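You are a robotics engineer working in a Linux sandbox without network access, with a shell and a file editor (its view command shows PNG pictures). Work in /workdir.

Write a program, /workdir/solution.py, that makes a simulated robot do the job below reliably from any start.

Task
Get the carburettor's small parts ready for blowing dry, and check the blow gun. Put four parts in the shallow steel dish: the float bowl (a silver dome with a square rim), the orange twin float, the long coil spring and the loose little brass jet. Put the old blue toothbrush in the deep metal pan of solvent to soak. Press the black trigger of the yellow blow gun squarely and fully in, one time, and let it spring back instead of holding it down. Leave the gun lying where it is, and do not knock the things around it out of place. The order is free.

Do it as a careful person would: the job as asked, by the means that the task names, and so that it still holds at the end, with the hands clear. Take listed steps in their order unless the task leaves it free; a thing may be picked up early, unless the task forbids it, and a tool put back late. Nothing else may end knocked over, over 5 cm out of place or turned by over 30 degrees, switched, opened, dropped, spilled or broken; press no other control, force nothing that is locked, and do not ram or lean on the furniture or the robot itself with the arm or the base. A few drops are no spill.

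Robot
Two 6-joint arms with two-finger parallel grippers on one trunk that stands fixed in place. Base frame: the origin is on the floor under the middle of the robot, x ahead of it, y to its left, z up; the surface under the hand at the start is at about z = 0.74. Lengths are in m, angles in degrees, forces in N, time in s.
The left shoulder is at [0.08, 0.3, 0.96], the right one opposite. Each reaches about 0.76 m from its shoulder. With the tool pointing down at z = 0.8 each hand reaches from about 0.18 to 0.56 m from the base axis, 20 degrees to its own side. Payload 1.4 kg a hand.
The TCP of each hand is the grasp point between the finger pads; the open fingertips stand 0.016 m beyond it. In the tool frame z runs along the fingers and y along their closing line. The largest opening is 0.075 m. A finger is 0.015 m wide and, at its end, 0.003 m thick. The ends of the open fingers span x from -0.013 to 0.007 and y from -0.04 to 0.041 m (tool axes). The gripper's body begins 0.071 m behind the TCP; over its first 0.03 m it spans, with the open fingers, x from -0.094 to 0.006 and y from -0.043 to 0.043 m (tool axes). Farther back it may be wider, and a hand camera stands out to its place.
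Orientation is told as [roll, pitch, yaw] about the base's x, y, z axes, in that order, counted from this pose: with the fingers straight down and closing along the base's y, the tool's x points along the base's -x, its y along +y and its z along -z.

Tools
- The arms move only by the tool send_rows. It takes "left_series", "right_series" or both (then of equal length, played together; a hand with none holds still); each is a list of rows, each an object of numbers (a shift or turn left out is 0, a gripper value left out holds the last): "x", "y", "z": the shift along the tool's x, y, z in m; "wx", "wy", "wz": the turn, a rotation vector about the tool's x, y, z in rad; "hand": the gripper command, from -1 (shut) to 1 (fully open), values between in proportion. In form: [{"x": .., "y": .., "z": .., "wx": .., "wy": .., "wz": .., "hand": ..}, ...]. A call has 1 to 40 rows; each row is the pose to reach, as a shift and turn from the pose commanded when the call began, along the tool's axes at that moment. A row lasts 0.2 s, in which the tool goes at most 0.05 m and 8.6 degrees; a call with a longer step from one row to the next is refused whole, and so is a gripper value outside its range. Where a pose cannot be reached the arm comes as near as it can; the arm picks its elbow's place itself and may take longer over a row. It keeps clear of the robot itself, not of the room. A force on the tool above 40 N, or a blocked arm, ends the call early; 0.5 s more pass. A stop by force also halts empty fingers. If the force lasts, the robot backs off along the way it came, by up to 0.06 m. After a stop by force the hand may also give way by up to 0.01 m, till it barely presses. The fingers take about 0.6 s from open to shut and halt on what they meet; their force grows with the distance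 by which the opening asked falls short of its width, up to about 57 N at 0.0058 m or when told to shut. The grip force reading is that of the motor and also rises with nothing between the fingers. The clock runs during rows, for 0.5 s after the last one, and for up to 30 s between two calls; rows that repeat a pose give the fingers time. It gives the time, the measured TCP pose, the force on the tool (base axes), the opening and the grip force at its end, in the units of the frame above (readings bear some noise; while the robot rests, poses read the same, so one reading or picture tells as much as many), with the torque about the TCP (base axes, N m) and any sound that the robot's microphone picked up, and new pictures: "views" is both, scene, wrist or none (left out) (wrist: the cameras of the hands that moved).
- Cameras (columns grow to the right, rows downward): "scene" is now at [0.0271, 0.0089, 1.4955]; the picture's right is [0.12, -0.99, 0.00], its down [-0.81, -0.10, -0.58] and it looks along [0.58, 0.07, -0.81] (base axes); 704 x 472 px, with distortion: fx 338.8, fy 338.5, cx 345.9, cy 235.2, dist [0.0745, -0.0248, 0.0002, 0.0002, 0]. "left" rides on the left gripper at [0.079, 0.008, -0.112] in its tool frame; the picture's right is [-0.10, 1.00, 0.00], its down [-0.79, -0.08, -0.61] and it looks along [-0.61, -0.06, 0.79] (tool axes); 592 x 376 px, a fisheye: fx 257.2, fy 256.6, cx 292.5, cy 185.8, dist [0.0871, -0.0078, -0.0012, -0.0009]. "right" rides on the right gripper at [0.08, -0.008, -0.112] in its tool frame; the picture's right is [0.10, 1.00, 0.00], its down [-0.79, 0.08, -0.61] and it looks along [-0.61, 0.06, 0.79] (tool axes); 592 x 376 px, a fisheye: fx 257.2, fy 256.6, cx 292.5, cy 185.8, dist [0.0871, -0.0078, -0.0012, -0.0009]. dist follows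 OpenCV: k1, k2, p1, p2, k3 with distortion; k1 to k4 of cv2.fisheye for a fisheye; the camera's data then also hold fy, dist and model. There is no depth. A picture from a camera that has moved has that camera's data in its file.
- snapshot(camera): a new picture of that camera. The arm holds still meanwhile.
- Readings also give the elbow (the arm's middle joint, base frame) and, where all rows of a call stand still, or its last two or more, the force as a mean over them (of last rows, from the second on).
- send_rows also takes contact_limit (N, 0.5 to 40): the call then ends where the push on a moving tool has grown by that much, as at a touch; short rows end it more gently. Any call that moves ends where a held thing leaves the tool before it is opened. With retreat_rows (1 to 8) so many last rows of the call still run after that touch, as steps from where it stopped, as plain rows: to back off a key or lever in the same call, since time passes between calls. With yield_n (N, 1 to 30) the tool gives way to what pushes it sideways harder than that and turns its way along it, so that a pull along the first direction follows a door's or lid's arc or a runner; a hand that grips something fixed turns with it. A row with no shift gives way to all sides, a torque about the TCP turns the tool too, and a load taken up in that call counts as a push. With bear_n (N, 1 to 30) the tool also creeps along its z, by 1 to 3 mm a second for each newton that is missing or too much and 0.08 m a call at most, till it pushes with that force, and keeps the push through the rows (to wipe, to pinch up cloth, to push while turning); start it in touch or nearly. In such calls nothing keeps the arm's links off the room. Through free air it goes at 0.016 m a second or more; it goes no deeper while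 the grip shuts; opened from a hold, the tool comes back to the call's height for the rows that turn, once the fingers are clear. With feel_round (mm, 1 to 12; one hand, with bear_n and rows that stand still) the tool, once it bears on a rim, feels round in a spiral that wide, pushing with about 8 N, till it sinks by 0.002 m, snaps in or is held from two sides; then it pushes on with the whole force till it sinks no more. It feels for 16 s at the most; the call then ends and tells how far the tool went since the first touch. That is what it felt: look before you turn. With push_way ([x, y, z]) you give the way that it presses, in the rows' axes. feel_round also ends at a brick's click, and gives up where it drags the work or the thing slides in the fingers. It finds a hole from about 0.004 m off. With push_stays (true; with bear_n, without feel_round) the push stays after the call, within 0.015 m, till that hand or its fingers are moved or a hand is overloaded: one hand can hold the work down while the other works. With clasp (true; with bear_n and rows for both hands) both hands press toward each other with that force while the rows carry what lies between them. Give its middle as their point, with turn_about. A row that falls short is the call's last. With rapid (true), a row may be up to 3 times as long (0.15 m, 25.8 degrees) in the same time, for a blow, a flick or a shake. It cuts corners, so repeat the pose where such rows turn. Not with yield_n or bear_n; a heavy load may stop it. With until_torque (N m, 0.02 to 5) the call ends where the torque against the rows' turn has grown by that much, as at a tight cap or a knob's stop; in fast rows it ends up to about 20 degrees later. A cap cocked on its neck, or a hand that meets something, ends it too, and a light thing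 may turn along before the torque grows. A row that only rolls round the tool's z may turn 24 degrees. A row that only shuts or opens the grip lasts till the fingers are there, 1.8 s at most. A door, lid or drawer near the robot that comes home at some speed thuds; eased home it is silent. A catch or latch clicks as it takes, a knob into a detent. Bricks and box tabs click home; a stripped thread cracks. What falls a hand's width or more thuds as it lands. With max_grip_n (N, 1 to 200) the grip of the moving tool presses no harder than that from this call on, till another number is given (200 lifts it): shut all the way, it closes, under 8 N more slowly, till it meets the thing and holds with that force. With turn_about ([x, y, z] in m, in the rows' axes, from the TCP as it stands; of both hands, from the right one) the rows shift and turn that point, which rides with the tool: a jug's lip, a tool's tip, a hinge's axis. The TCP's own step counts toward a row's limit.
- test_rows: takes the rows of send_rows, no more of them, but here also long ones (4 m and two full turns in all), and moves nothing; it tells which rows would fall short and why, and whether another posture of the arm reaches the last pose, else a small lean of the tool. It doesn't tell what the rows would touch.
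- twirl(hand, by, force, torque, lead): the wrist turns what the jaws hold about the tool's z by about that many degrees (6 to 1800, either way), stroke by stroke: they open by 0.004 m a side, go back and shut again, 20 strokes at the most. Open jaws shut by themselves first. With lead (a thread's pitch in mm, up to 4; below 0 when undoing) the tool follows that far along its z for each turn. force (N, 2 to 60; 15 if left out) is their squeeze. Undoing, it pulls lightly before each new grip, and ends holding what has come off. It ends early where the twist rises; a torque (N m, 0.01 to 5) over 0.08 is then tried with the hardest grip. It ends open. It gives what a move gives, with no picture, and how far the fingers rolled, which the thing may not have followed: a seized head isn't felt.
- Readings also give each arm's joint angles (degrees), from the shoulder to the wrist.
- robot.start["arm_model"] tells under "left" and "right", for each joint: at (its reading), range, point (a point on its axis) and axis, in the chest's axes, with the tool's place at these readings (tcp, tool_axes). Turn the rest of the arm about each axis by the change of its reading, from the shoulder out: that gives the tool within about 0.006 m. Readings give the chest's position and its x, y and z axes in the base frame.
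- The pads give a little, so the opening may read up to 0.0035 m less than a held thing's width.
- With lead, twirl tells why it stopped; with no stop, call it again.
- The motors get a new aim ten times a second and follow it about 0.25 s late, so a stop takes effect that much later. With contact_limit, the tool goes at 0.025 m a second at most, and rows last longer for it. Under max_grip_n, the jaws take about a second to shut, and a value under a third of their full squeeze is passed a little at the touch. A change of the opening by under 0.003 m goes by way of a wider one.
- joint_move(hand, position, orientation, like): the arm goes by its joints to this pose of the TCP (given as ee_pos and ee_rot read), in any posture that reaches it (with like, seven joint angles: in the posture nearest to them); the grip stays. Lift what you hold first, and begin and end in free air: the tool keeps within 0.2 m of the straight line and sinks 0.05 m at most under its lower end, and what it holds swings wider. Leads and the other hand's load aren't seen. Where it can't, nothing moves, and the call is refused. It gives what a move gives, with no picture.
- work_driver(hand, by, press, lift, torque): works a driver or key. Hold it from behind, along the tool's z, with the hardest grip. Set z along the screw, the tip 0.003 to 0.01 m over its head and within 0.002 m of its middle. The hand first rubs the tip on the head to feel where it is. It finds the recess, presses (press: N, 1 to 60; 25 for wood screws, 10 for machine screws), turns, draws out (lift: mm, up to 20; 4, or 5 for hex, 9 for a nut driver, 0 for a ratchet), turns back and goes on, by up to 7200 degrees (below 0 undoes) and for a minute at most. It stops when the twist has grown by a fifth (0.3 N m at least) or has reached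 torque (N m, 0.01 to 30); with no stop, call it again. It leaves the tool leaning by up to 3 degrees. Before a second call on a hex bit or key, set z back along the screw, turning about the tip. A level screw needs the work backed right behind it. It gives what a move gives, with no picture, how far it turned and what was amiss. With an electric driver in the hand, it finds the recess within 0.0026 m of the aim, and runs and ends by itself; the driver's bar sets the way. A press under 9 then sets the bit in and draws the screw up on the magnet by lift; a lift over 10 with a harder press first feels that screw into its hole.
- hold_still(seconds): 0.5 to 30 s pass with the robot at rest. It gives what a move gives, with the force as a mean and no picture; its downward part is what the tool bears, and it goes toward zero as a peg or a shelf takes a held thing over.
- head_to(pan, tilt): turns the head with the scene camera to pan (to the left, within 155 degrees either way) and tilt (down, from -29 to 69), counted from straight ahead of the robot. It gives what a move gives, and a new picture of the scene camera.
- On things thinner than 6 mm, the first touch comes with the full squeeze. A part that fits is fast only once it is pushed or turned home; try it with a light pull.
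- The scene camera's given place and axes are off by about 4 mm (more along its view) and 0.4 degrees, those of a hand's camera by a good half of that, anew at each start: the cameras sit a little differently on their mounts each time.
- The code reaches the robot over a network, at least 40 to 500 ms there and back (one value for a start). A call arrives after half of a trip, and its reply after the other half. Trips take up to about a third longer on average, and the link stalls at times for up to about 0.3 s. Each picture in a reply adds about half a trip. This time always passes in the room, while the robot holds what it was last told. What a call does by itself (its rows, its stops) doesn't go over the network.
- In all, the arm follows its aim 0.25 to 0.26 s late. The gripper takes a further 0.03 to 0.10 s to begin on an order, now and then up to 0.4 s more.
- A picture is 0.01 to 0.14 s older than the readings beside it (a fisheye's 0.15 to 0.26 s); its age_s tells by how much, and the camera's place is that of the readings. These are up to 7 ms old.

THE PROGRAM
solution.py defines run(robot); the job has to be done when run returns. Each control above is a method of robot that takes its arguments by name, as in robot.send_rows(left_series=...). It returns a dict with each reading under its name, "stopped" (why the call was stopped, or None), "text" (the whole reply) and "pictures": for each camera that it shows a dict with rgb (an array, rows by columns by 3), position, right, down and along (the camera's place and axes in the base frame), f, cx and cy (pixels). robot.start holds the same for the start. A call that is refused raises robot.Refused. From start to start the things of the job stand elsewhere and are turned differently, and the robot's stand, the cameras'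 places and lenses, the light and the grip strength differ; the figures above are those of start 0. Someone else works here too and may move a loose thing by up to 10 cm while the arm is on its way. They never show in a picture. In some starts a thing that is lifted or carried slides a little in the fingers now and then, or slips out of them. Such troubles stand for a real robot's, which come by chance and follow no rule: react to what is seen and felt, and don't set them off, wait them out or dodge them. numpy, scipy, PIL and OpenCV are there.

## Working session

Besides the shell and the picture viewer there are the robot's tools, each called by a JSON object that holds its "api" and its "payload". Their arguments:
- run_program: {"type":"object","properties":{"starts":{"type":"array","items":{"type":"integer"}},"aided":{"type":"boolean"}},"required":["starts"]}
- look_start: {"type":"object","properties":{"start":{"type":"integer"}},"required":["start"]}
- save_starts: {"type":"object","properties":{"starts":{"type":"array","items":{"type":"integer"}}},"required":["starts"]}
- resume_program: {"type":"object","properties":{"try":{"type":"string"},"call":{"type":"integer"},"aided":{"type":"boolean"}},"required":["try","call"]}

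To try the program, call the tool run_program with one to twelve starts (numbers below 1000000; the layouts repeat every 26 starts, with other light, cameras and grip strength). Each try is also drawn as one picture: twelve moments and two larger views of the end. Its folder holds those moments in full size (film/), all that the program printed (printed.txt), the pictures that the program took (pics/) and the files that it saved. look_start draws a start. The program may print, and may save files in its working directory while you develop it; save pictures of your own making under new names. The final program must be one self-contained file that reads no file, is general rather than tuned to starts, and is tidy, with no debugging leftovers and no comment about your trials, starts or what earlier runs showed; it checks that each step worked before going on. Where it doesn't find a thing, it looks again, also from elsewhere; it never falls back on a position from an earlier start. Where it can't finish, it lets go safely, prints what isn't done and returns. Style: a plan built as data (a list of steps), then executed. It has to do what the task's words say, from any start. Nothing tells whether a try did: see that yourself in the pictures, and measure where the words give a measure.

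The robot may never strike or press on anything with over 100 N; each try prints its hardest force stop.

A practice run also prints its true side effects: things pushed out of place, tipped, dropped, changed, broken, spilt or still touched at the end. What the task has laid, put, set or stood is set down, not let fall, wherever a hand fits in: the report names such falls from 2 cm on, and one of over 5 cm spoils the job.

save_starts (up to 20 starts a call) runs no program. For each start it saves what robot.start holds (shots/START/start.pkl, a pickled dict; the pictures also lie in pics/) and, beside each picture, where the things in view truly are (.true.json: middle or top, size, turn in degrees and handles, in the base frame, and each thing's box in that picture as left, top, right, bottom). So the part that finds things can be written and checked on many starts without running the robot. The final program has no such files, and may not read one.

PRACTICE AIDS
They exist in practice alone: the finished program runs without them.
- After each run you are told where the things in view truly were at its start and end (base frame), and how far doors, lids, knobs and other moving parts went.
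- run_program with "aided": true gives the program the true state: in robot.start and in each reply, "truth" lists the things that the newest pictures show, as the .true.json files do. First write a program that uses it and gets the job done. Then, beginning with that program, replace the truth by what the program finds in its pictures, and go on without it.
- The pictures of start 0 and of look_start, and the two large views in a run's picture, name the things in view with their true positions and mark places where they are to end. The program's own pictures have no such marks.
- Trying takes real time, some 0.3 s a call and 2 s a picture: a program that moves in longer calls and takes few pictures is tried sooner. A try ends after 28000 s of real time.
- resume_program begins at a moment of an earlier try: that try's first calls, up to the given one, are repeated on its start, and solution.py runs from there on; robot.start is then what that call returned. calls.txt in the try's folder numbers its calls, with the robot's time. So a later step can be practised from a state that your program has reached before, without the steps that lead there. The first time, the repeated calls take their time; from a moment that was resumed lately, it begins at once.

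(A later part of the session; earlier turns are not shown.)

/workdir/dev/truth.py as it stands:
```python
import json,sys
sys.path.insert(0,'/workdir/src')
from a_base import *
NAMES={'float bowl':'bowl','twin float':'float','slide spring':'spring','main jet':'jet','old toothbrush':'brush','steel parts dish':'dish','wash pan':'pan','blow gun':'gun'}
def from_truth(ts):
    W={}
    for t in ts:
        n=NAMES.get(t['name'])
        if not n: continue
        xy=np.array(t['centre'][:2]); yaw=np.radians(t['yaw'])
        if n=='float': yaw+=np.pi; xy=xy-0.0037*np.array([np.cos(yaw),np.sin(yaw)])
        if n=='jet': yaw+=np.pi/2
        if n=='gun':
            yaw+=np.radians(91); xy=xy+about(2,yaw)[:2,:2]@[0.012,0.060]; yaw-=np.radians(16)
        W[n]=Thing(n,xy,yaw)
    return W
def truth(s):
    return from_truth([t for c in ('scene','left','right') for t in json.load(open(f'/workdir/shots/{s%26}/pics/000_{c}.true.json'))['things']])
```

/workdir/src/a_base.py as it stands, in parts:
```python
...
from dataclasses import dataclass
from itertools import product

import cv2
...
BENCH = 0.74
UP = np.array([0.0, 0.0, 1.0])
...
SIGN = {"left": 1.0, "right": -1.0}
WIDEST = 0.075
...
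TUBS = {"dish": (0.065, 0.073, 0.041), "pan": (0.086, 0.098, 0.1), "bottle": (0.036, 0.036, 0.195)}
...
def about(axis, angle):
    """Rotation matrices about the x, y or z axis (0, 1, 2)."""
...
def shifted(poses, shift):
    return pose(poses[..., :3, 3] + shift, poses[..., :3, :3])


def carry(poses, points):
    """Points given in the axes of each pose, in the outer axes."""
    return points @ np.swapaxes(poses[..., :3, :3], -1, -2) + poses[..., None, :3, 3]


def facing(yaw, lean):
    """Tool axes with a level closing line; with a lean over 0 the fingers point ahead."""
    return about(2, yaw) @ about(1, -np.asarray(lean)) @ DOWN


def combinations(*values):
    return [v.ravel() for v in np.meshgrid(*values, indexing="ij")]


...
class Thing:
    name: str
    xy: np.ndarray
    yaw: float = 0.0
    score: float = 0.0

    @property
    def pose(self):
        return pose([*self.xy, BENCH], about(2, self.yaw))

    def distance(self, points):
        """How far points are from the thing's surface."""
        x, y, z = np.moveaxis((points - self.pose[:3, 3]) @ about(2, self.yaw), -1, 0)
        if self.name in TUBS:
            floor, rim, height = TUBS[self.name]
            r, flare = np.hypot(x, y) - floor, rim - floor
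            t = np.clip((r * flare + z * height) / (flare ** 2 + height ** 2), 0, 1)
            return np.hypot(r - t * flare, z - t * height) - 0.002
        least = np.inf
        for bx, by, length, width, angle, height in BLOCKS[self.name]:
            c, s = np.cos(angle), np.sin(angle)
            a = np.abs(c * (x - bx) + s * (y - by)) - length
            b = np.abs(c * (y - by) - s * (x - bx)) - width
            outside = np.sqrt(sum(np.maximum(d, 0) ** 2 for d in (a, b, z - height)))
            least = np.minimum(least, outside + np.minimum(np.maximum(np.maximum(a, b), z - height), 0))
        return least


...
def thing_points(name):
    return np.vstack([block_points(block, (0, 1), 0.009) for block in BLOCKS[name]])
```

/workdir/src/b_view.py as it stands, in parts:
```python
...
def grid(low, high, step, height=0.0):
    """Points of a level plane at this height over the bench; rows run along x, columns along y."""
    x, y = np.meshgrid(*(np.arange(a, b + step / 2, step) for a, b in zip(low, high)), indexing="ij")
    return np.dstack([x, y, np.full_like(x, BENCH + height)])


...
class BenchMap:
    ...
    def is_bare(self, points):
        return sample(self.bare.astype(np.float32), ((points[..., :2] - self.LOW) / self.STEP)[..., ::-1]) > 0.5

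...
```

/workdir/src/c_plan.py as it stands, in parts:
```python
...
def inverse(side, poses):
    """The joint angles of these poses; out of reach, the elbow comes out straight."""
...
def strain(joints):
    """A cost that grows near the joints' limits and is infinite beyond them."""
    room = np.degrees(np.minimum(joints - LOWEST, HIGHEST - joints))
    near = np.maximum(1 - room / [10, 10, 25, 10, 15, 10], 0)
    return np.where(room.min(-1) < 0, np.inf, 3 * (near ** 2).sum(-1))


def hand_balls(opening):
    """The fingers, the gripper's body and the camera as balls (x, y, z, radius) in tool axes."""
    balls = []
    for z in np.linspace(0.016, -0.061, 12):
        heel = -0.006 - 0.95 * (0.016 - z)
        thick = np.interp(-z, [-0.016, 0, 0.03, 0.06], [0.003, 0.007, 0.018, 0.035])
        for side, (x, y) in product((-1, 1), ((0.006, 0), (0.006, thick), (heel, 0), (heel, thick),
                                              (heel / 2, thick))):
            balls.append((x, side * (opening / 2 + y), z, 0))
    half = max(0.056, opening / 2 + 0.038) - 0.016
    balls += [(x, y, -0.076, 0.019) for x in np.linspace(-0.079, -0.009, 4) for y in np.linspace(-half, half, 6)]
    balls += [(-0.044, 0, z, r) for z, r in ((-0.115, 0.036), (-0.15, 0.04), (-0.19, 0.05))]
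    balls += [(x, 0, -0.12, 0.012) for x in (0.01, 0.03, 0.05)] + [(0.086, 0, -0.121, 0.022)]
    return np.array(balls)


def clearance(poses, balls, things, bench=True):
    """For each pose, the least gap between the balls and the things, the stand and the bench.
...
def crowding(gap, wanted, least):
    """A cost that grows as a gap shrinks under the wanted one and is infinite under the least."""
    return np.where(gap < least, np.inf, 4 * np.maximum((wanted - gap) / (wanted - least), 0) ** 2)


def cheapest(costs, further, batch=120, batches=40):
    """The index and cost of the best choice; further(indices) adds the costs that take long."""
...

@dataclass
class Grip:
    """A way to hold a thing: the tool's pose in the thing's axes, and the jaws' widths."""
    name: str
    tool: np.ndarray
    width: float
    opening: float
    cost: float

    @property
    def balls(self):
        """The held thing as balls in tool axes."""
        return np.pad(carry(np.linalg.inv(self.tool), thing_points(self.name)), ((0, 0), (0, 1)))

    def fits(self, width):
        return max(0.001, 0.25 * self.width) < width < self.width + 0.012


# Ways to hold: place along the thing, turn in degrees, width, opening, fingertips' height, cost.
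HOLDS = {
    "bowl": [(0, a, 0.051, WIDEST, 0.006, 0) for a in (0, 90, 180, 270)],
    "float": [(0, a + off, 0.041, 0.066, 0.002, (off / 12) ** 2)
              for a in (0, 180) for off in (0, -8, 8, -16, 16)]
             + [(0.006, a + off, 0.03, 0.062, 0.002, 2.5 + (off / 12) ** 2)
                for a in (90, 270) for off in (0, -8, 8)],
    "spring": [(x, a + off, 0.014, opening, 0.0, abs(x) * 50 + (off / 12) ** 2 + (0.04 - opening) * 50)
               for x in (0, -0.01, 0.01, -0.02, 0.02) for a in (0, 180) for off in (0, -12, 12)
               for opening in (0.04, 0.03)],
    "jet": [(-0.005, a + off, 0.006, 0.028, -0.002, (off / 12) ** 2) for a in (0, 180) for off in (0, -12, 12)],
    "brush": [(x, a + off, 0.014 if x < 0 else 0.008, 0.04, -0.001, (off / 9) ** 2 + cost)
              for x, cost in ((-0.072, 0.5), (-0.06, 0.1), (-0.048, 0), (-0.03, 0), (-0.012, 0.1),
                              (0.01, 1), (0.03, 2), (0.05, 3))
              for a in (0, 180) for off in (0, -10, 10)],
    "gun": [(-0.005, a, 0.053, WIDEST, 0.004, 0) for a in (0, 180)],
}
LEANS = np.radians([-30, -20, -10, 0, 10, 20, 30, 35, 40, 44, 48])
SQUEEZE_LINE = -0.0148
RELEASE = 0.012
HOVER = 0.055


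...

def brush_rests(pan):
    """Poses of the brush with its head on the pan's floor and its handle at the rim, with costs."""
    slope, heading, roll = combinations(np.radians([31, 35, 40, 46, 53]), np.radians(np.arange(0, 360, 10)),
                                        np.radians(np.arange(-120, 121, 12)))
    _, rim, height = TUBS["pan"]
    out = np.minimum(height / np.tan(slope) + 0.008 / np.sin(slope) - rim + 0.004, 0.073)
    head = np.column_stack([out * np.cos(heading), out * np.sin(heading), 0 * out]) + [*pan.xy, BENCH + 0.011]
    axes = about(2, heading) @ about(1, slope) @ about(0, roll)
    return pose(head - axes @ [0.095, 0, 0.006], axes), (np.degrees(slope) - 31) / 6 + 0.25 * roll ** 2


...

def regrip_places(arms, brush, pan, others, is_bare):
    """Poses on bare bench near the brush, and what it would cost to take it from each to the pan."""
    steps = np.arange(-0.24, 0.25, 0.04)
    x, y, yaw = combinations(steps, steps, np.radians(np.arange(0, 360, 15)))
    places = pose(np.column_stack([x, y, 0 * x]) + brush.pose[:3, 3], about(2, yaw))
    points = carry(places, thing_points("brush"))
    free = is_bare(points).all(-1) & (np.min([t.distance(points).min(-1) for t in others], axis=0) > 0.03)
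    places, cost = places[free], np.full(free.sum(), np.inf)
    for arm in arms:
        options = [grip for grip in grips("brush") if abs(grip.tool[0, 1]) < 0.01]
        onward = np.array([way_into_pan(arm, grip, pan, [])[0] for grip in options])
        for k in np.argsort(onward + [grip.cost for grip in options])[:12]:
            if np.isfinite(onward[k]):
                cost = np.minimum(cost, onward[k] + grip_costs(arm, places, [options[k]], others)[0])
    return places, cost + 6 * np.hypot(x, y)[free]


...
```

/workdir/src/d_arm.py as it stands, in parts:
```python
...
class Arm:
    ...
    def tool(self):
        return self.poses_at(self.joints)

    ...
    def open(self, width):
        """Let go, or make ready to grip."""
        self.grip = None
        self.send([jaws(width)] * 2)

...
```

```bash
cd /workdir; cat > dev/tr.sh <<'E'
#!/bin/bash
sed -E 's/ +(left|right) joints allow.*\]//' /workdir/runs/$1/trace.txt | awk '/^ +err/{printf " e%s", substr($0,11); next}{printf "\n%s",$0}' | tr -s ' ' | sed 's/, / /g'
E
chmod +x dev/tr.sh; dev/tr.sh 007_start11
```

```text
STEP look the bench over
 1 t3.0 l n12 [0.2321 0.426 1.003] F[3.1 1.6 2.2] w0.075 0.0 e[0.3 1.2 1.8]
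 2 t6.5 r n14 [0.2317 -0.4259 1.0015] F[2.0 -1.5 1.4] w0.075 0.0 e[-0.1 -1.1 0.3]
END True cpu 1
STEP press the blow gun's trigger once
GRIP gun 0.1 left x-8 a-0 l-0
 5 t13.6 l n17 [0.2965 0.1647 0.8119] F[0.2 0.9 2.0] w0.075 0.1 e[-3.7 -2.3 -3.1]
 6 t14.7 l n2 [0.2965 0.1648 0.8119] F[0.2 0.7 0.1] w0.075 0.0
 look 3 True [-1.9 -7.2 -1. ] [-3.3 -3.4 3.1]
 8 t16.7 l n2 [0.2964 0.1648 0.8118] F[0.3 0.1 0.1] w0.075 0.0
 9 t18.4 l n5 [0.3047 0.1767 0.7869] F[-1.7 1.8 1.2] w0.075 0.1 e[2.5 2.6 0.9]
 look 4 True [-2.2 -7.1 -2.8] [-3.1 -3.7 3.2]
 11 t20.6 l n3 [0.3021 0.1737 0.7813] F[0.3 0.0 2.4] w0.075 0.2 e[-0.3 -0.4 0.5]
 12 t22.1 l n4 [0.3013 0.1752 0.7679] F[-0.7 0.2 1.7] w0.075 0.0 e[-1.1 1.1 -0.9]
 13 t23.4 l n3 [0.3025 0.1732 0.7628] F[-1.8 1.1 1.8] w0.075 0.0 e[ 0.1 -0.9 0. ]
 14 t26.6 l n4 [0.3043 0.1725 0.7622] F[-0.3 0.3 0.8] w0.0747 0.2 heard: click
 15 t28.7 l n7 [0.3037 0.1733 0.819] F[-0.7 0.6 -1.4] w0.0747 0.1 e[-0.6 0.8 1.8]
 look 5 True [-1.9 -6.6 -2.8] [-3. -3.7 3.3]
END True cpu 2
STEP put the toothbrush in the solvent
GRIP brush 0.8 left x-56 a-0 l30
GRIP brush 0.8 left x-56 a-0 l30
 17 t34.6 l n12 [0.4475 0.2067 0.816] F[-0.8 -0.5 1.4] w0.0747 0.0 e[1.2 0.1 2.3]
 18 t35.7 l n2 [0.4474 0.2067 0.816] F[-2.2 0.0 1.2] w0.0747 0.0
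 look 6 True [-1.7 -3.1 7.7] [-3.7 -4.1 1.7]
 20 t38.8 l n2 [0.4474 0.2076 0.8157] F[0.7 0.2 1.4] w0.0397 0.1
 21 t40.7 l n6 [0.443 0.2013 0.7699] F[1.2 0.5 1.1] w0.0397 0.0 e[-3.1 -1.8 -3.2]
 look 7 True [-0.7 -1.5 6.8] [-4. -4.1 1.8]
 23 t43.0 l n3 [0.4445 0.2014 0.7664] F[0.7 0.5 2.4] w0.0397 0.1 e[-0.6 -0.1 -0.7]
 24 t44.2 l n3 [0.4455 0.2019 0.7553] F[-0.2 0.6 -0.1] w0.0397 0.2 e[0.4 0.4 0.2]
 25 t45.5 l n3 [0.4458 0.2006 0.7502] F[0.4 -0.2 1.8] w0.0397 0.0 e[ 0.7 -0.9 1.1]
 26 t48.6 l n3 [0.4463 0.2012 0.7498] F[-1.3 0.4 1.9] w0.0142 16.5
 27 t50.5 l n6 [0.4452 0.2014 0.7898] F[1.1 0.0 -2.2] w0.0142 16.8 e[-1.1 0.2 0. ]
 look 8 True [-1.2 -2.1 7.1] [-3.8 -4.2 2. ]
 29 t59.7 l n38 [0.5323 0.0424 0.943] F[-4.8 5.1 -1.2] w0.0141 16.8 e[-0.5 0.1 -0.3]
 look 9 True [-9.3 -3.4 2.5] [-4.6 -2.5 2.3]
 31 t64.0 l n13 [0.5548 0.0364 0.8644] F[0.7 -1.0 0.8] w0.0141 16.7 e[1.3 1. 1.5]
 look 10 True [-9.8 -4.5 3. ] [-4.5 -2.5 2. ]
 33 t66.3 l n4 [0.5528 0.0357 0.8419] F[0.6 0.0 1.3] w0.0141 16.4 e[-1.2 -0.8 -0.5]
 34 t67.6 l n3 [0.5549 0.0367 0.8326] F[-0.6 -0.4 1.1] w0.0141 16.4 e[0.9 0.2 0.2]
 look 11 True [-9.5 -4.1 3.2] [-4.5 -2.5 1.9]
 36 t69.7 l n2 [0.5545 0.037 0.8316] F[-1.6 0.3 2.1] w0.0261 0.0
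 look 12 True [-9.2 -4.1 3.3] [-4.5 -2.5 1.9]
 38 t74.7 l n17 [0.5408 0.0436 0.9462] F[0.9 -0.5 -1.1] w0.0261 0.0 e[ 0. -0.7 -0.9]
 39 t76.2 l n2 [0.541 0.0435 0.9493] F[1.1 -0.7 -1.1] w0.0749 0.0
 look 13 True [-9. -3.5 3. ] [-4.6 -2.4 2.1]
END True cpu 7
STEP put the float bowl in the dish
GRIP bowl 2.0 right x-5 a-0 l10
 41 t85.9 l n31 [0.2302 0.4252 1.0032] F[2.8 0.7 0.6] w0.0749 0.0 e[-1.6 0.4 2. ]
 42 t89.6 r n15 [0.3182 -0.2226 0.8155] F[-1.1 -0.6 0.4] w0.075 0.1 e[-1.8 2.7 -2.3]
 43 t90.6 r n2 [0.3182 -0.2225 0.8154] F[-0.4 -1.7 1.6] w0.075 0.0
 look 14 True [1.6 0.8 0.1] [-0.9 -1. 1.7]
 45 t92.6 r n2 [0.3181 -0.2225 0.8154] F[-0.3 -0.9 0.2] w0.075 0.0
 46 t94.3 r n5 [0.3176 -0.2282 0.7872] F[-1.4 -0.2 1.5] w0.075 0.0 e[-0.8 -2.1 -0.5]
 look 15 True [1.1 1.7 0.2] [-0.9 -1.1 2. ]
 48 t96.4 r n3 [0.3193 -0.2259 0.7815] F[-0.4 -1.1 2.1] w0.075 0.1 e[0.4 1.1 0.9]
 49 t97.9 r n4 [0.3202 -0.2284 0.769] F[0.0 0.5 1.2] w0.075 0.1 e[ 1.3 -1.4 0.4]
 50 t99.2 r n3 [0.3184 -0.226 0.762] F[0.1 -0.8 1.6] w0.075 0.0 e[-0.5 1. -0.6]
 51 t102.1 r n3 [0.3185 -0.2257 0.7619] F[-0.6 0.1 1.3] w0.0507 16.1
 52 t104.0 r n6 [0.3185 -0.2248 0.8029] F[0.8 -0.4 -2.2] w0.0507 16.1 e[-0. 0.9 1. ]
 look 16 True [ 1.2 -0.2 0.1] [-0.8 -1.1 1.9]
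 54 t113.8 r n40 [0.335 -0.0961 0.8314] F[-1.0 -0.7 -0.3] w0.0507 16.6
 55 t115.1 r n3 [0.3321 -0.0979 0.8228] F[-1.2 -0.5 0.2] w0.0507 16.2 e[2.7 1.2 1.1]
 look 17 True [ 2.4 1.1 -0.2] [-0.3 -1.7 1.5]
 57 t117.6 r n5 [0.3257 -0.103 0.7895] F[0.4 -0.2 1.2] w0.0507 16.6 e[-2.6 -2.5 -2.5]
 look 18 True [ 2.3 1.2 -0.2] [-0.2 -1.8 1.6]
 59 t119.8 r n4 [0.3283 -0.1004 0.7774] F[0.4 -0.3 1.8] w0.0507 16.5 e[-0. 0.1 0.4]
 60 t121.1 r n3 [0.3288 -0.1006 0.7762] F[-0.4 0.5 7.7] w0.0507 16.0 e[ 0.5 -0.1 9.2]
 look 19 True [2.4 1.7 0. ] [-0.2 -1.8 1.7]
 62 t123.7 r n2 [0.3289 -0.101 0.7765] F[0.1 0.8 0.2] w0.0627 0.0
 look 20 True [ 2.2 1.9 -0.3] [-0.2 -1.8 1.8]
 64 t126.8 r n8 [0.3294 -0.1 0.8143] F[-0.4 0.0 -3.1] w0.0627 0.1 e[ 0.9 1.2 -7.8]
 65 t128.1 r n2 [0.3302 -0.0993 0.8158] F[-0.8 -0.2 -1.1] w0.0747 0.0
 look 21 True [ 2.4 1.1 -0.8] [-0.2 -1.7 1.6]
END True cpu 7
STEP put the spring in the dish
 67 t132.6 r n14 [0.3539 -0.1358 0.8633] F[-1.8 -1.7 0.1] w0.0747 0.0 e[ 0.9 -0.7 -1.3]
 68 t133.7 r n2 [0.3539 -0.1358 0.8633] F[-1.7 -1.5 -0.6] w0.0747 0.0
 look 22 True [ 2.2 2. -2.6] [-0. -2. 2.1]
GRIP spring 7.2 right x-21 a12 l-10
 70 t138.6 r n11 [0.2178 -0.1622 0.813] F[2.4 1.0 -1.4] w0.0747 0.0 e[ 1.2 0.1 -1.4]
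 71 t139.7 r n2 [0.2178 -0.1622 0.813] F[3.1 1.0 -0.6] w0.0747 0.0
 look 23 True [ 4. 1.2 -3.2] [ 0.2 -2. 1.8]
 73 t144.0 r n2 [0.2169 -0.1629 0.8125] F[1.9 0.8 -1.5] w0.0417 0.1
 74 t145.7 r n5 [0.2127 -0.1615 0.785] F[0.1 -1.5 1.9] w0.0404 0.1 e[-2.1 -0.1 0. ]
 look 24 True [ 4.7 0.9 -2.9] [ 0.3 -2.1 1.8]
 76 t148.0 r n3 [0.2135 -0.1619 0.7766] F[-0.3 0.3 1.3] w0.0404 0.0 e[-0.6 -0.7 -1.1]
 77 t149.3 r n3 [0.2145 -0.1611 0.7662] F[0.4 -0.6 2.1] w0.0404 0.1 e[0.4 0.1 0.5]
 78 t150.6 r n3 [0.2142 -0.1607 0.76] F[-0.2 -0.5 1.2] w0.0404 0.0 e[0.1 0.5 0.3]
 79 t153.6 r n3 [0.2136 -0.1615 0.7588] F[-1.4 0.2 0.6] w0.0146 16.7
 80 t155.5 r n6 [0.2151 -0.1598 0.8021] F[0.8 -0.3 -0.9] w0.0146 16.8 e[1.5 1.7 3.3]
 look 25 True [ 4.4 0.7 -3.1] [ 0.3 -2.1 1.9]
 82 t165.3 r n40 [0.3884 -0.0754 0.818] F[-2.3 -2.9 0.3] w0.0146 17.2
 83 t166.6 r n3 [0.3884 -0.0753 0.818] F[-2.6 -2.0 -0.2] w0.0146 17.1 e[-0.4 -0.8 -0.9]
 look 26 True [0.9 3.7 0.3] [-0. -0.8 1.7]
 85 t169.3 r n5 [0.3941 -0.0797 0.7839] F[-0.5 0.7 1.3] w0.0146 16.0 e[ 1.8 -2.2 -1.6]
 look 27 True [-0.5 5.3 1.3] [-0.2 -1. 1.9]
 87 t171.7 r n4 [0.3925 -0.0796 0.7727] F[-1.8 -0.6 3.5] w0.0146 16.5 e[-1.1 -0.5 3.3]
 88 t173.0 r n3 [0.3931 -0.0797 0.7703] F[-1.9 -1.8 3.5] w0.0146 17.0 e[-0.5 -0.6 0.9]
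 89 t174.3 r n3 [0.3956 -0.0789 0.7693] F[-1.7 -0.4 8.7] w0.0146 16.7 e[2. 0.2 9.9]
 look 28 True [0. 4.8 2.1] [-0.2 -1.1 1.9]
 91 t176.6 r n2 [0.3961 -0.0782 0.7684] F[-2.2 -1.4 8.1] w0.0252 0.1
 look 29 True [-0.3 5.1 2.3] [-0.3 -1.3 2. ]
 93 t179.9 r n8 [0.394 -0.077 0.8018] F[-0.9 -0.4 -2.1] w0.0256 0.1 e[ 0.6 1.9 -11.7]
 94 t181.2 r n2 [0.3942 -0.0768 0.8025] F[0.5 1.7 -2.1] w0.0746 0.0
 look 30 True [-0.7 4.9 0.5] [-0.2 -0.9 2. ]
END True cpu 8
STEP put the twin float in the dish
GRIP float 6.0 right x-9 a-0 l40
 96 t188.1 r n22 [0.4792 -0.2137 0.8125] F[-4.5 -0.2 0.2] w0.0746 0.0 e[-1.5 0.6 -0.1]
 97 t189.2 r n2 [0.4793 -0.2137 0.8125] F[-3.7 0.7 0.6] w0.0746 0.0
 look 31 True [1.8 1.8 0.1] [-0.6 -2. 1.6]
 99 t191.3 r n2 [0.4796 -0.2136 0.8126] F[-3.3 0.9 1.2] w0.0658 0.0
 100 t193.0 r n5 [0.4788 -0.2099 0.7822] F[-0.2 -0.4 2.8] w0.0658 0.0 e[ 0.6 1.3 -0.8]
 look 32 True [2.8 0.1 0.2] [-0.6 -1.9 1.3]
 102 t195.1 r n3 [0.4763 -0.2086 0.7757] F[-3.4 -1.0 1.3] w0.0658 0.1 e[-0.9 0.9 -0.2]
 103 t196.4 r n3 [0.4785 -0.2107 0.7654] F[0.4 0.2 1.8] w0.0658 0.0 e[ 1.3 -1.2 1.5]
 104 t197.6 r n3 [0.4764 -0.2093 0.7569] F[-0.7 -0.1 1.2] w0.0658 0.1 e[-0.8 0.2 -1. ]
 105 t200.7 r n3 [0.4758 -0.2094 0.7565] F[0.3 -0.7 2.3] w0.0407 18.0
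 106 t202.6 r n6 [0.476 -0.2094 0.7965] F[0.8 -0.7 -2.5] w0.0407 18.1 e[ 0.2 -0. -0. ]
 look 33 True [ 2.2 -0.1 -0.4] [-0.5 -1.9 1.5]
 108 t208.0 r n19 [0.3291 -0.0602 0.829] F[-0.6 0.7 2.2] w0.0407 18.1 e[ 0.1 0.2 -1.2]
 look 34 True [ 1.5 3.2 -0.5] [ 0.3 -1.8 1.8]
 110 t210.5 r n5 [0.3318 -0.0648 0.8004] F[-0.5 0.4 1.3] w0.0407 18.2 e[ 1.1 -1.1 0.1]
 look 35 True [-5.4 2.1 -3. ] [ 1.8 -3.5 0.2]
 112 t212.9 r n4 [0.3345 -0.0637 0.7928] F[-4.7 -2.5 2.8] w0.0407 17.6 e[-3.1 -1.2 5. ]
 113 t214.2 r n3 [0.3345 -0.0631 0.7919] F[-1.7 0.9 6.0] w0.0407 17.5 e[-3.1 -0.6 4.1]
 114 t215.4 r n3 [0.3348 -0.0627 0.7913] F[-3.7 -2.1 9.3] w0.0407 18.5 e[-2.8 -0.2 3.5]
 115 t216.9 r n4 [0.3349 -0.0616 0.7897] F[-4.4 -0.6 15.5] w0.0407 18.2 e[-2.7 0.9 11.9]
 look 36 True [-7.5 1.5 -1.5] [ 2.2 -4.1 -0.5]
 117 t219.8 r n2 [0.3342 -0.0584 0.7905] F[1.8 1.3 0.2] w0.0527 0.0
 look 37 True [-8.5 0.7 -4.4] [ 2.7 -4.5 -0.9]
 119 t222.9 r n8 [0.354 -0.0611 0.8087] F[-0.1 -0.3 -2.0] w0.0527 0.0 e[ 13.3 0. -25.5]
 120 t224.2 r n2 [0.356 -0.0606 0.8107] F[1.6 2.7 -1.3] w0.0747 0.1
 look 38 True [-6.8 1.1 -2.4] [ 1.9 -3.7 0.3]
END True cpu 6
STEP put the jet in the dish
 122 t230.6 r n24 [0.3618 -0.1349 0.8646] F[-2.1 -0.4 0.7] w0.0747 0.0 e[-0.4 0.3 -1.7]
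 123 t231.7 r n2 [0.3618 -0.1349 0.8646] F[-3.1 -0.9 0.2] w0.0747 0.1
 look 39 True [ 2.4 2.6 -2.6] [ 0. -1.8 2.2]
 125 t237.1 r n19 [0.2316 -0.423 1.0015] F[2.7 -1.1 1.9] w0.0747 0.1 e[-0.2 1.8 0.3]
 126 t241.8 l n20 [0.3674 0.0942 0.8565] F[-3.9 3.4 0.5] w0.0749 0.0 e[-0.8 -2.5 -3.5]
 127 t242.9 l n2 [0.3674 0.0941 0.8565] F[-5.3 2.0 0.0] w0.0749 0.0
 look 40 True [-1.8 -6.7 -6.3] [-2.7 -3.8 3.5]
GRIP jet 5.4 right x-6 a12 l-10
 129 t249.8 l n20 [0.229 0.4258 1.0021] F[3.4 1.0 1.2] w0.0749 0.0 e[-2.8 1. 0.9]
 130 t255.5 r n25 [0.2373 0.0294 0.8099] F[-1.5 -1.5 1.2] w0.0747 0.0 e[-0.1 2.3 -2.5]
 131 t256.6 r n2 [0.2373 0.0294 0.8099] F[-1.8 -0.8 1.2] w0.0747 0.1
 look 41 True [ 2.9 2.5 -3.8] [ 0.4 -1.8 1.9]
GRIP jet inf None None
 133 t258.8 l n2 [0.2287 0.4257 1.0019] F[2.6 1.1 1.6] w0.0749 0.1
 134 t260.6 r n6 [0.2364 0.0271 0.8497] F[0.7 0.4 -2.8] w0.0747 0.2 e[-0.9 -2.3 -0.2]
 135 t261.7 r n2 [0.2364 0.0271 0.8498] F[0.0 -0.5 -2.2] w0.0747 0.1
GRIP jet inf None None
 136 t262.9 l n2 [0.2285 0.4257 1.0019] F[3.5 0.5 1.5] w0.0749 0.1
 137 t264.0 r n2 [0.2365 0.0272 0.8499] F[-0.3 0.0 -2.4] w0.0747 0.0
GRIP jet inf None None
 138 t265.3 l n2 [0.2285 0.4257 1.0019] F[2.7 0.5 0.9] w0.0749 0.0
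 139 t266.4 r n2 [0.2366 0.0273 0.8501] F[0.3 0.5 -1.6] w0.0747 0.2
END False cpu 4
STEP take the hands clear
 140 t272.1 r n25 [0.2299 -0.4257 1.0016] F[1.7 -0.3 1.1] w0.0747 0.0 e[-1.9 -0.9 0.4]
END True cpu 0
```

View /workdir/runs/007_start11/film.png

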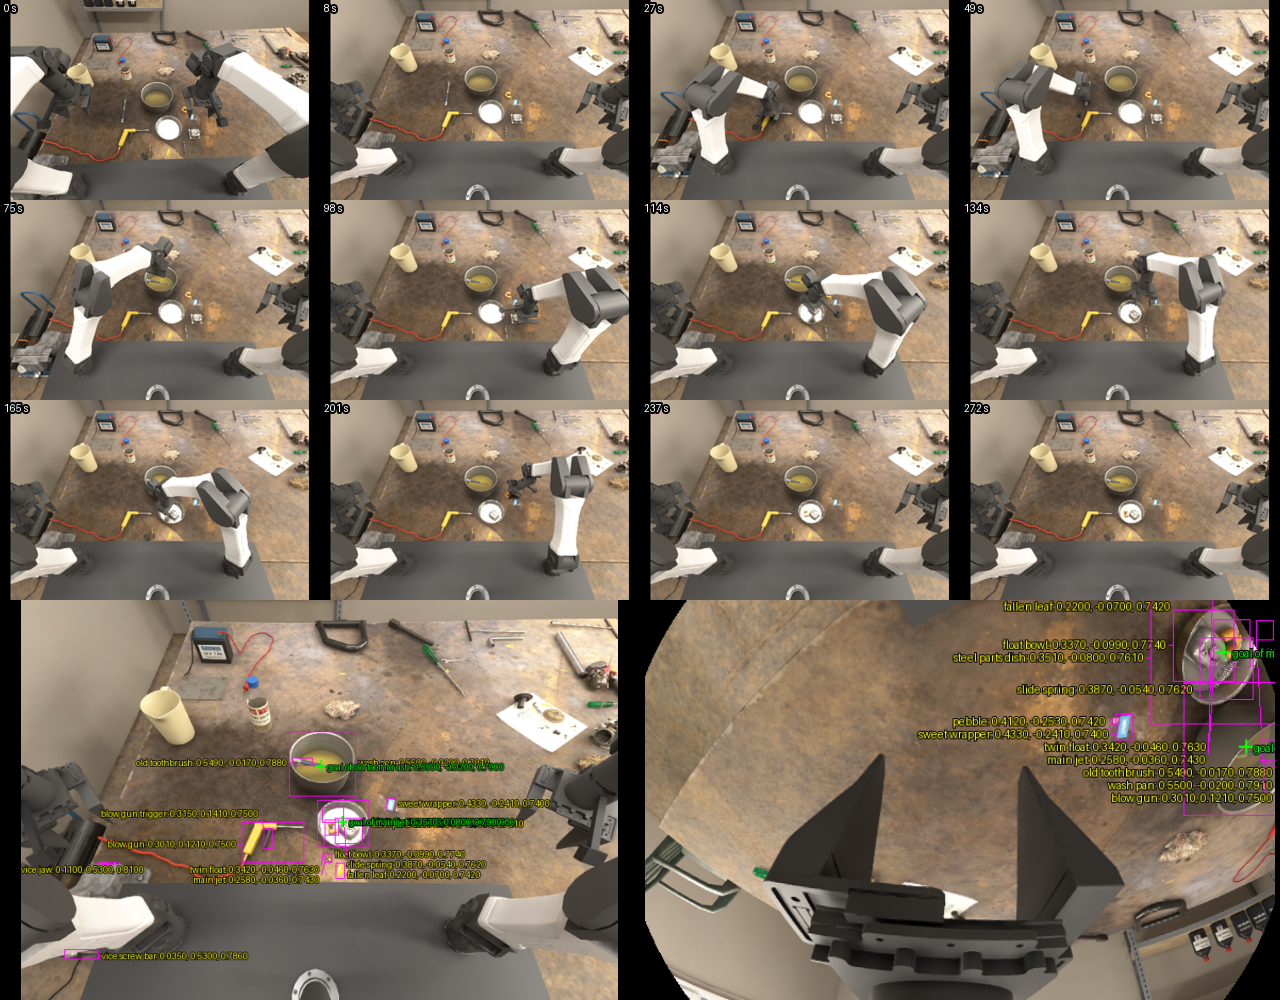

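```bash
cd /workdir; python3 - <<'E'
s=open('src/a_base.py').read()
s=s.replace('''    score: float = 0.0

    @property
    def pose(self):
        return pose([*self.xy, BENCH], about(2, self.yaw))''','''    foot: float = 0.0
    score: float = 0.0

    @property
    def pose(self):
        return pose([*self.xy, BENCH + self.foot], about(2, self.yaw))''')
s=s.replace('''0.195)}
''','''0.195)}
DISH_FLOOR = 0.014
''')
open('src/a_base.py','w').write(s)
s=open('src/c_plan.py').read()
a=s.index('@dataclass\nclass Grip'); b=s.index('def brush_rests')
s=s[:a]+'''@dataclass
class Grip:
    """A way to hold a thing: the tool's pose in the thing's axes, and the jaws' widths.

    The hand may come askew by an angle; the jaws then turn the thing straight as they shut.
    """
    name: str
    tool: np.ndarray
    askew: float
    width: float
    opening: float
    cost: float

    @property
    def taking(self):
        middle = carry(self.tool, PAD)[0]
        return pose(middle, about(2, self.askew)) @ shifted(self.tool, -middle)

    @property
    def balls(self):
        """The held thing as balls in tool axes."""
        return np.pad(carry(np.linalg.inv(self.tool), thing_points(self.name)), ((0, 0), (0, 1)))

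    def fits(self, width):
        return max(0.002, 0.25 * self.width) < width < self.width + 0.012


# Ways to hold: place along the thing, turn in degrees, most askew, width, opening, fingertips' height, cost.
HOLDS = {
    "bowl": [(0, a, 0, 0.051, WIDEST, 0.006, 0.5 if a % 90 else 0) for a in range(0, 180, 30)],
    "float": [(0, 0, 24, 0.041, 0.062, 0.002, 0), (0.004, 90, 12, 0.03, 0.058, 0.002, 3)],
    "spring": [(x, 0, 36, 0.0146, opening, 0.0, abs(x) * 60 + (0.036 - opening) * 100)
               for x in (0, -0.012, 0.012, -0.024, 0.024) for opening in (0.036, 0.027)],
    "jet": [(-0.005, 0, 48, 0.007, 0.026, -0.002, 0), (-0.005, 0, 36, 0.007, 0.017, -0.002, 1.5),
            (0, 90, 0, 0.028, 0.042, -0.002, 8)],
    "brush": [(x, 0, 48, 0.014 if x < 0 else 0.007, 0.036, -0.001, cost)
              for x, cost in ((-0.072, 0.5), (-0.06, 0.1), (-0.048, 0), (-0.03, 0), (-0.012, 0.1),
                              (0.015, 1.5), (0.05, 3))],
    "gun": [(-0.005, 0, 0, 0.053, WIDEST, 0.004, 0), (-0.005, 0, 0, 0.053, 0.066, 0.007, 2)],
}
LEANS = np.radians([-30, -20, -10, 0, 10, 20, 30, 35, 40, 44, 48])
PAD = np.array([[-0.003, 0, 0.01]])
SQUEEZE_LINE = -0.0148
RELEASE = 0.012
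HOVER = 0.055


def grips(name):
    """All the grips that are considered for a thing."""
    found = []
    for (x, angle, most, width, opening, height, cost), half_turn, lean in product(HOLDS[name], (0, 180), LEANS):
        axes = facing(np.radians(angle + half_turn), lean)
        place = np.array([x, SQUEEZE_LINE if name == "gun" else 0, 0]) - axes @ PAD[0]
        place[2] = height + 0.016 * np.cos(lean) + 0.006 * abs(np.sin(lean))
        found += [Grip(name, pose(place, axes), askew, width, min(opening + 0.03 * np.tan(abs(askew)), WIDEST),
                       cost + 2 * (lean - 0.25) ** 2 + 3 * abs(askew) + 7 * askew ** 2)
                  for askew in np.radians(np.arange(-most, most + 1, 12))]
    return found


def hand_costs(arm, tools, opening, others):
    """The cost of bringing the hand straight down to each of these poses."""
    ways = shifted(tools[:, None], np.outer([0, 0.025, HOVER], UP))
    costs = strain(arm.joints_for(ways)).max(-1)
    able = np.isfinite(costs)
    if able.any():
        costs[able] += crowding(clearance(ways[able], hand_balls(opening), others, bench=False).min(-1), 0.018, 0.002)
    return costs


def best_grip(arms, thing, others, way_for):
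    """The cost, arm and grip that serve best both to take a thing and for the way_for(arm, grip) after."""
    choices = [(grip.cost + hand_costs(arm, (thing.pose @ grip.taking)[None], grip.opening, others)[0], arm, grip)
               for arm, grip in product(arms, grips(thing.name))]
    best, onward = (np.inf, None, None), {}
    for cost, arm, grip in sorted(choices, key=itemgetter(0)):
        if cost >= best[0] or (len(onward) > 24 and cost + min(onward.values()) > best[0] and best[0] < 9):
            break
        hold = (arm, grip.tool.tobytes())
        if hold not in onward:
            onward[hold] = way_for(arm, grip)[0]
        best = min(best, (cost + onward[hold], arm, grip), key=itemgetter(0))
    return best


def way_into_dish(arm, grip, dish, others):
    """The best place in the dish for a held part: cost, and tool poses from there up and out."""
    large = grip.name == "bowl"
    steps = np.arange(-0.056, 0.057, 0.004 if large else 0.007)
    x, y, yaw = combinations(steps, steps, np.radians(np.arange(0, 360, 15)))
    places = pose(np.column_stack([x, y, 0 * x]) + [*dish.xy, BENCH + DISH_FLOOR], about(2, yaw))
    outline = thing_points(grip.name)
    points = carry(places, outline[outline[:, 2] == 0])
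    to_wall = TUBS["dish"][0] - np.linalg.norm(points[..., :2] - dish.xy, axis=-1).max(-1)
    fits = to_wall > 0.002
    places, points, gap = places[fits], points[fits], to_wall[fits]
    for thing in others:
        if thing.foot:
            gap = np.minimum(gap, thing.distance(points).min(-1))
    # Parts keep to the side, so that the next ones find room.
    cost = crowding(gap, 0.007, -0.002) + (np.hypot(x, y)[fits].max() - np.hypot(x, y)[fits]) * (90 if large else 30)
    tools, costs = [], []
    for tip, drop in product(np.radians([0] if large else [0, -15, 15, -30, 30]), (0, 0.008)):
        tipped = grip.tool @ pose([0, 0, 0], about(1, tip))
        heights = carry(tipped @ np.linalg.inv(grip.tool), outline)[:, 2]
        lowest = min(heights.min(), carry(tipped, np.array([[0.006, 0, 0.016], [-0.006, 0, 0.016]]))[:, 2].min() + 0.001)
        tools.append(places @ shifted(tipped, (drop - lowest) * UP))
        costs.append(cost + 400 * (drop + heights.mean() - lowest - outline[:, 2].mean()))
    ways = shifted(np.concatenate(tools)[:, None], np.outer([0, 0.022, 0.045], UP))
    balls = hand_balls(grip.width + RELEASE)
    best, cost = cheapest(
        np.concatenate(costs) + strain(arm.joints_for(ways[:, ::2])).max(-1),
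        lambda k: crowding(clearance(ways[k, 0], balls, [dish, *others], bench=False), 0.009, 0.001))
    return cost, None if best is None else ways[best]


'''+s[b:]
a=s.index('def regrip_places')
s=s[:a]+'''def regrip_places(arms, thing, others, way_for, is_bare):
    """Poses on bare bench near a thing, and what it would cost to take it from each and on its way."""
    steps = np.arange(-0.24, 0.25, 0.04)
    x, y, yaw = combinations(steps, steps, np.radians(np.arange(0, 360, 15)))
    places = pose(np.column_stack([x, y, 0 * x]) + thing.pose[:3, 3], about(2, yaw))
    points = carry(places, thing_points(thing.name))
    free = is_bare(points).all(-1) & (np.min([other.distance(points).min(-1) for other in others], axis=0) > 0.03)
    places, costs = places[free], np.full(free.sum(), np.inf)
    for arm in arms:
        options = [(grip.cost + way_for(arm, grip)[0], grip)
                   for grip in grips(thing.name) if not grip.askew and grip.cost < 1.2]
        for cost, grip in sorted(options, key=itemgetter(0))[:12]:
            if np.isfinite(cost):
                costs = np.minimum(costs, cost + hand_costs(arm, places @ grip.tool, grip.opening, others))
    return places, costs + 6 * np.hypot(x, y)[free]


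def way_onto_bench(arm, grip, places, onward, others):
    """The best of these places for a held thing: cost, and tool poses from there up."""
    best, cost = cheapest(onward, lambda k: hand_costs(arm, places[k] @ grip.tool, grip.width + RELEASE, others))
    return cost, None if best is None else shifted(places[best] @ grip.tool, np.outer([0, 0.022, 0.045], UP))
'''
s=s.replace('def hand_balls(opening):','@cache\ndef hand_balls(opening):')
open('src/c_plan.py','w').write(s)
s=open('src/a_base.py').read()
s=s.replace('from itertools import product\n','from functools import cache, partial\nfrom itertools import product\nfrom operator import itemgetter\n')
open('src/a_base.py','w').write(s)
E
cat > dev/p2.py <<'E'
from truth import *
from c_plan import *
import time,sys
class FA:
    def __init__(s,side): s.side=side
    def joints_for(s,p): return inverse(s.side,p)
A=[FA(k) for k in SIGN]
def desc(b):
    c,a,g=b
    if not g: return 'NONE'
    x=-g.tool[:3,0]; y=g.tool[:3,1]
    return f"{c:.1f}{a.side[0]} x{g.tool[0,3]*1000:.0f} a{np.degrees(np.arctan2(-y[0],y[1])):.0f}{np.degrees(g.askew):+.0f} l{np.degrees(np.arcsin(x[2])):.0f}"
if __name__=='__main__':
  for s in range(int(sys.argv[1]),26,2):
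    W=truth(s); out=[]; t0=time.time()
    for n in ('brush','bowl','spring','float','jet'):
        oth=[t for k,t in W.items() if k!=n]; v='pan' if n=='brush' else 'dish'
        wf=lambda a,g:(way_into_pan if n=='brush' else way_into_dish)(a,g,W[v],[t for t in oth if t.name!=v])
        b=best_grip(A,W[n],oth,wf); out.append(n[:2]+' '+desc(b))
        if b[0]>(7 if n=='brush' else 14):
            P,on=regrip_places(A,W[n],oth,wf,lambda p:p[...,0]>0.22)
            b2=best_grip(A,W[n],oth,partial(way_onto_bench,places=P,onward=on,others=oth)); out[-1]+=' RE '+desc(b2)
        if b[2] and n!='brush':
            P=wf(b[1],b[2])[1][0]@np.linalg.inv(b[2].tool); W[n]=Thing(n,P[:2,3],np.arctan2(P[1,0],P[0,0]),DISH_FLOOR)
    print(s,' | '.join(out),f'{time.time()-t0:.0f}s',flush=True)
E
cd dev; export OMP_NUM_THREADS=1 OPENBLAS_NUM_THREADS=1; (timeout 560 python3 p2.py 0 > ../tmp/p0.txt & timeout 560 python3 p2.py 1 > ../tmp/p1.txt; wait); sort -n ../tmp/p[01].txt
```

```text
0 br 6.3l x-51 a180+0 l44 | bo 0.4r x-5 a-0+0 l10 | sp 0.3r x5 a180+0 l10 | fl 10.9r x9 a180+0 l48 | je 3.1r x-10 a-0+0 l10 7s
1 br 3.0l x-68 a-0+0 l35 | bo 0.4r x-5 a-0+0 l10 | sp 0.3r x-6 a-0+0 l20 | fl 10.0r x-8 a-0-12 l30 | je 3.1r x-10 a-0+0 l10 8s
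2 br 0.4l x-7 a180+0 l10 | bo 1.3r x1 a-150+0 l-10 | sp 2.8l x-13 a-0+0 l-10 | fl 9.0r x8 a180+0 l30 | je 4.4r x3 a180-12 l30 8s
3 br 3.4l x-80 a-0+0 l30 | bo 0.6r x-3 a-0+0 l-0 | sp 0.3r x-5 a-0+0 l10 | fl 9.0r x8 a180+0 l30 | je 3.6r x-8 a-0+0 l-0 6s
4 br NONE RE 9.1l x59 a180+0 l44 | bo 0.4r x5 a180+0 l10 | sp 0.9l x8 a180+0 l35 | fl 12.2r x-9 a-0+0 l48 | je 4.3r x-11 a-0+0 l20 11s
5 br 7.5l x-51 a180-12 l44 RE 4.9l x-3 a180+0 l44 | bo 0.4r x-0 a90+0 l10 | sp 0.3r x5 a180+0 l10 | fl 9.0r x8 a180+0 l30 | je 3.6r x-8 a-0+0 l-0 19s
6 br 3.0l x-68 a-0+0 l35 | bo 0.4r x-5 a-0+0 l10 | sp 0.3r x-6 a-0+0 l20 | fl 10.0r x-8 a-0-12 l30 | je 3.1r x-10 a-0+0 l10 8s
7 br 4.3l x-68 a-0+0 l30 | bo 0.4r x0 a-90+0 l10 | sp 0.3r x-5 a-0+0 l10 | fl 9.0r x-8 a-0+0 l30 | je 3.6r x-8 a-0+0 l-0 7s
8 br 2.8l x-6 a180+0 l20 | bo 0.4r x-5 a-0+0 l10 | sp 3.0r x13 a180+0 l-10 | fl 9.0r x8 a180+0 l30 | je 3.6l x-8 a-0+0 l-0 10s
9 br NONE RE 7.6l x24 a180+0 l44 | bo 0.4r x0 a-90+0 l20 | sp 1.6l x-9 a-0+0 l40 | fl 10.6r x-9 a-0+12 l48 | je 4.4r x-11 a-0+0 l20 12s
10 br 3.6l x-80 a-0+0 l30 | bo 0.4r x5 a180+0 l10 | sp 0.5r x-8 a-0+0 l30 | fl 9.4r x-8 a-0+0 l35 | je 3.6r x-8 a-0+0 l-0 9s
11 br 0.2l x-54 a-0+0 l20 | bo 0.4r x-5 a-0+0 l10 | sp 3.1l x18 a180+12 l20 | fl 7.4r x-6 a-0+0 l20 | je 6.5r x3 a180-24 l30 10s
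12 br 0.1l x-54 a-0+0 l20 | bo 0.4r x5 a180+0 l10 | sp 2.5l x8 a180+12 l30 | fl 9.0r x-8 a-0+0 l30 | je 5.2r x3 a180-24 l30 7s
13 br 3.6l x-68 a-0+0 l35 | bo 0.4r x0 a-90+0 l10 | sp 0.3l x-6 a-0+0 l20 | fl 9.0r x-8 a-0+0 l30 | je 3.6l x-8 a-0+0 l-0 7s
14 br 4.5l x-51 a180+0 l44 | bo 0.4r x5 a180+0 l10 | sp 2.7r x13 a180+0 l-10 | fl 10.6r x8 a180+0 l30 | je 3.6l x-8 a-0+0 l-0 9s
15 br 0.8l x-56 a-0+0 l30 | bo 0.4r x5 a180+0 l10 | sp 1.6l x5 a180+12 l10 | fl 9.2r x-8 a-0+0 l35 | je 3.6l x-8 a-0+0 l-0 8s
16 br NONE RE 7.5l x24 a180+0 l44 | bo 0.4r x5 a180+0 l10 | sp 0.8r x-8 a-0+0 l30 | fl NONE RE 14.4r x4 a90+12 l44 | je 2.4r x-11 a-0+0 l20 14s
17 br 2.5l x-7 a180+0 l10 | bo 0.4r x5 a180+0 l10 | sp 3.0r x-13 a-0+0 l-10 | fl 19.4r x6 a180+0 l20 RE 12.4r x4 a-90+0 l30 | je 3.6r x-8 a-0+0 l-0 11s
18 br 3.4l x-80 a-0+0 l30 | bo 0.4r x-5 a-0+0 l10 | sp 2.8r x13 a180+0 l-10 | fl 12.3r x8 a180-12 l30 | je 3.6l x-8 a-0+0 l-0 8s
19 br NONE RE 4.6l x-4 a180+0 l30 | bo 0.4r x5 a180+0 l10 | sp 0.3r x5 a180+0 l10 | fl 9.4r x-9 a-0+0 l40 | je 3.1r x-10 a-0+0 l10 20s
20 br 3.5l x-63 a180+0 l40 | bo 0.4r x5 a180+0 l10 | sp 0.3r x5 a180+0 l10 | fl 9.0r x8 a180+0 l30 | je 4.0r x-10 a-0+0 l10 10s
21 br 0.8l x-56 a-0+0 l30 | bo 0.4r x5 a180+0 l10 | sp 1.6l x5 a180+12 l10 | fl 9.2r x-8 a-0+0 l35 | je 3.6l x-8 a-0+0 l-0 8s
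22 br 3.0l x-68 a-0+0 l35 | bo 0.4r x-5 a-0+0 l10 | sp 0.3r x-6 a-0+0 l20 | fl 10.0r x-8 a-0-12 l30 | je 3.1r x-10 a-0+0 l10 9s
23 br NONE RE 8.3l x24 a180-12 l44 | bo 0.4r x5 a180+0 l10 | sp 0.3r x-5 a-0+0 l10 | fl 10.0r x-8 a-0-12 l30 | je 3.1r x-10 a-0+0 l10 14s
24 br 0.2l x-54 a-0+0 l20 | bo 0.4r x-5 a-0+0 l10 | sp 3.1l x18 a180+12 l20 | fl 7.4r x-6 a-0+0 l20 | je 6.5r x3 a180-24 l30 10s
25 br 3.4l x-64 a180+0 l35 | bo 0.4r x5 a180+0 l10 | sp 0.6l x6 a180+0 l20 | fl 9.0r x-8 a-0+0 l30 | je 3.6r x-8 a-0+0 l-0 10s
```

```bash
cd /workdir; python3 - <<'E'
s=open('src/c_plan.py').read()
a=s.index('def way_into_dish'); b=s.index('    tools, costs = [], []')
s=s[:a]+'''def dish_places(name, dish, others):
    """Poses of a part on the dish's floor, with costs; it is to leave room for the next one."""

    def room(points):
        to_wall = TUBS["dish"][0] - np.linalg.norm(points[..., :2] - dish.xy, axis=-1)
        return np.min([to_wall, *(thing.distance(points) for thing in others if thing.foot)], axis=0)

    spots = grid(dish.xy - 0.055, dish.xy + 0.055, 0.005, DISH_FLOOR).reshape(-1, 3)
    places = pose(spots[room(spots) > 0.004, None], about(2, np.radians(np.arange(0, 360, 15)))).reshape(-1, 4, 4)
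    outline = thing_points(name)
    gap = room(carry(places, outline[outline[:, 2] == 0])).min(-1)
    places, gap = places[gap > 0], gap[gap > 0]
    to_part = Thing(name, np.zeros(2), foot=-BENCH).distance(carry(np.linalg.inv(places), spots[::3]))
    left = np.minimum(room(spots[::3]), to_part).max(-1)
    return places, crowding(gap, 0.006, 0) + 200 * (left.max(initial=0) - left)


def way_into_dish(arm, grip, dish, others):
    """The best place in the dish for a held part: cost, and tool poses from there up and out."""
    places, cost = dish_places(grip.name, dish, others)
    outline = thing_points(grip.name)
'''+s[b:].replace('[0] if large else','[0] if grip.name == "bowl" else').replace("RELEASE = 0.012","RELEASE = 0.008")
s=s.replace("RELEASE = 0.012","RELEASE = 0.008")
open('src/c_plan.py','w').write(s)
E
cat > dev/p3.py <<'E'
from p2 import *
for order in sys.argv[1:]:
  R=[];t0=time.time()
  for s in (0,2,4,9,11,16,17,18):
    W=truth(s); r=[]
    for n in [{'b':'bowl','s':'spring','f':'float','j':'jet'}[c] for c in order]:
        oth=[t for k,t in W.items() if k!=n]
        wf=partial(way_into_dish,dish=W['dish'],others=[t for t in oth if t.name!='dish'])
        b=best_grip(A,W[n],oth,wf)
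        if b[2]:
            c,w=wf(b[1],b[2]); P=w[0]@np.linalg.inv(b[2].tool); W[n]=Thing(n,P[:2,3],np.arctan2(P[1,0],P[0,0]),DISH_FLOOR); r.append(f'{c:.0f}')
        else: r.append('X')
    R.append(','.join(r))
  print(order,' | '.join(R),round(time.time()-t0),flush=True)
E
cd dev; export OMP_NUM_THREADS=1 OPENBLAS_NUM_THREADS=1; (timeout 560 python3 p3.py bsfj bfsj fbsj fsbj > ../tmp/p0.txt & timeout 560 python3 p3.py sbfj sfbj sjfb bfjs > ../tmp/p1.txt; wait); cat ../tmp/p[01].txt
```

```text
Traceback (most recent call last):
  File "/workdir/dev/p3.py", line 9, in <module>
    b=best_grip(A,W[n],oth,wf)
  File "/workdir/src/c_plan.py", line 182, in best_grip
    onward[hold] = way_for(arm, grip)[0]
                   ~~~~~~~^^^^^^^^^^^
  File "/workdir/src/c_plan.py", line 206, in way_into_dish
    places, cost = dish_places(grip.name, dish, others)
                   ~~~~~~~~~~~^^^^^^^^^^^^^^^^^^^^^^^^^
  File "/workdir/src/c_plan.py", line 194, in dish_places
    spots = grid(dish.xy - 0.055, dish.xy + 0.055, 0.005, DISH_FLOOR).reshape(-1, 3)
            ^^^^
NameError: name 'grid' is not defined. Did you mean: 'Grip'?
Traceback (most recent call last):
  File "/workdir/dev/p3.py", line 9, in <module>
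    b=best_grip(A,W[n],oth,wf)
  File "/workdir/src/c_plan.py", line 182, in best_grip
    onward[hold] = way_for(arm, grip)[0]
                   ~~~~~~~^^^^^^^^^^^
  File "/workdir/src/c_plan.py", line 206, in way_into_dish
    places, cost = dish_places(grip.name, dish, others)
                   ~~~~~~~~~~~^^^^^^^^^^^^^^^^^^^^^^^^^
  File "/workdir/src/c_plan.py", line 194, in dish_places
    spots = grid(dish.xy - 0.055, dish.xy + 0.055, 0.005, DISH_FLOOR).reshape(-1, 3)
            ^^^^
NameError: name 'grid' is not defined. Did you mean: 'Grip'?
```

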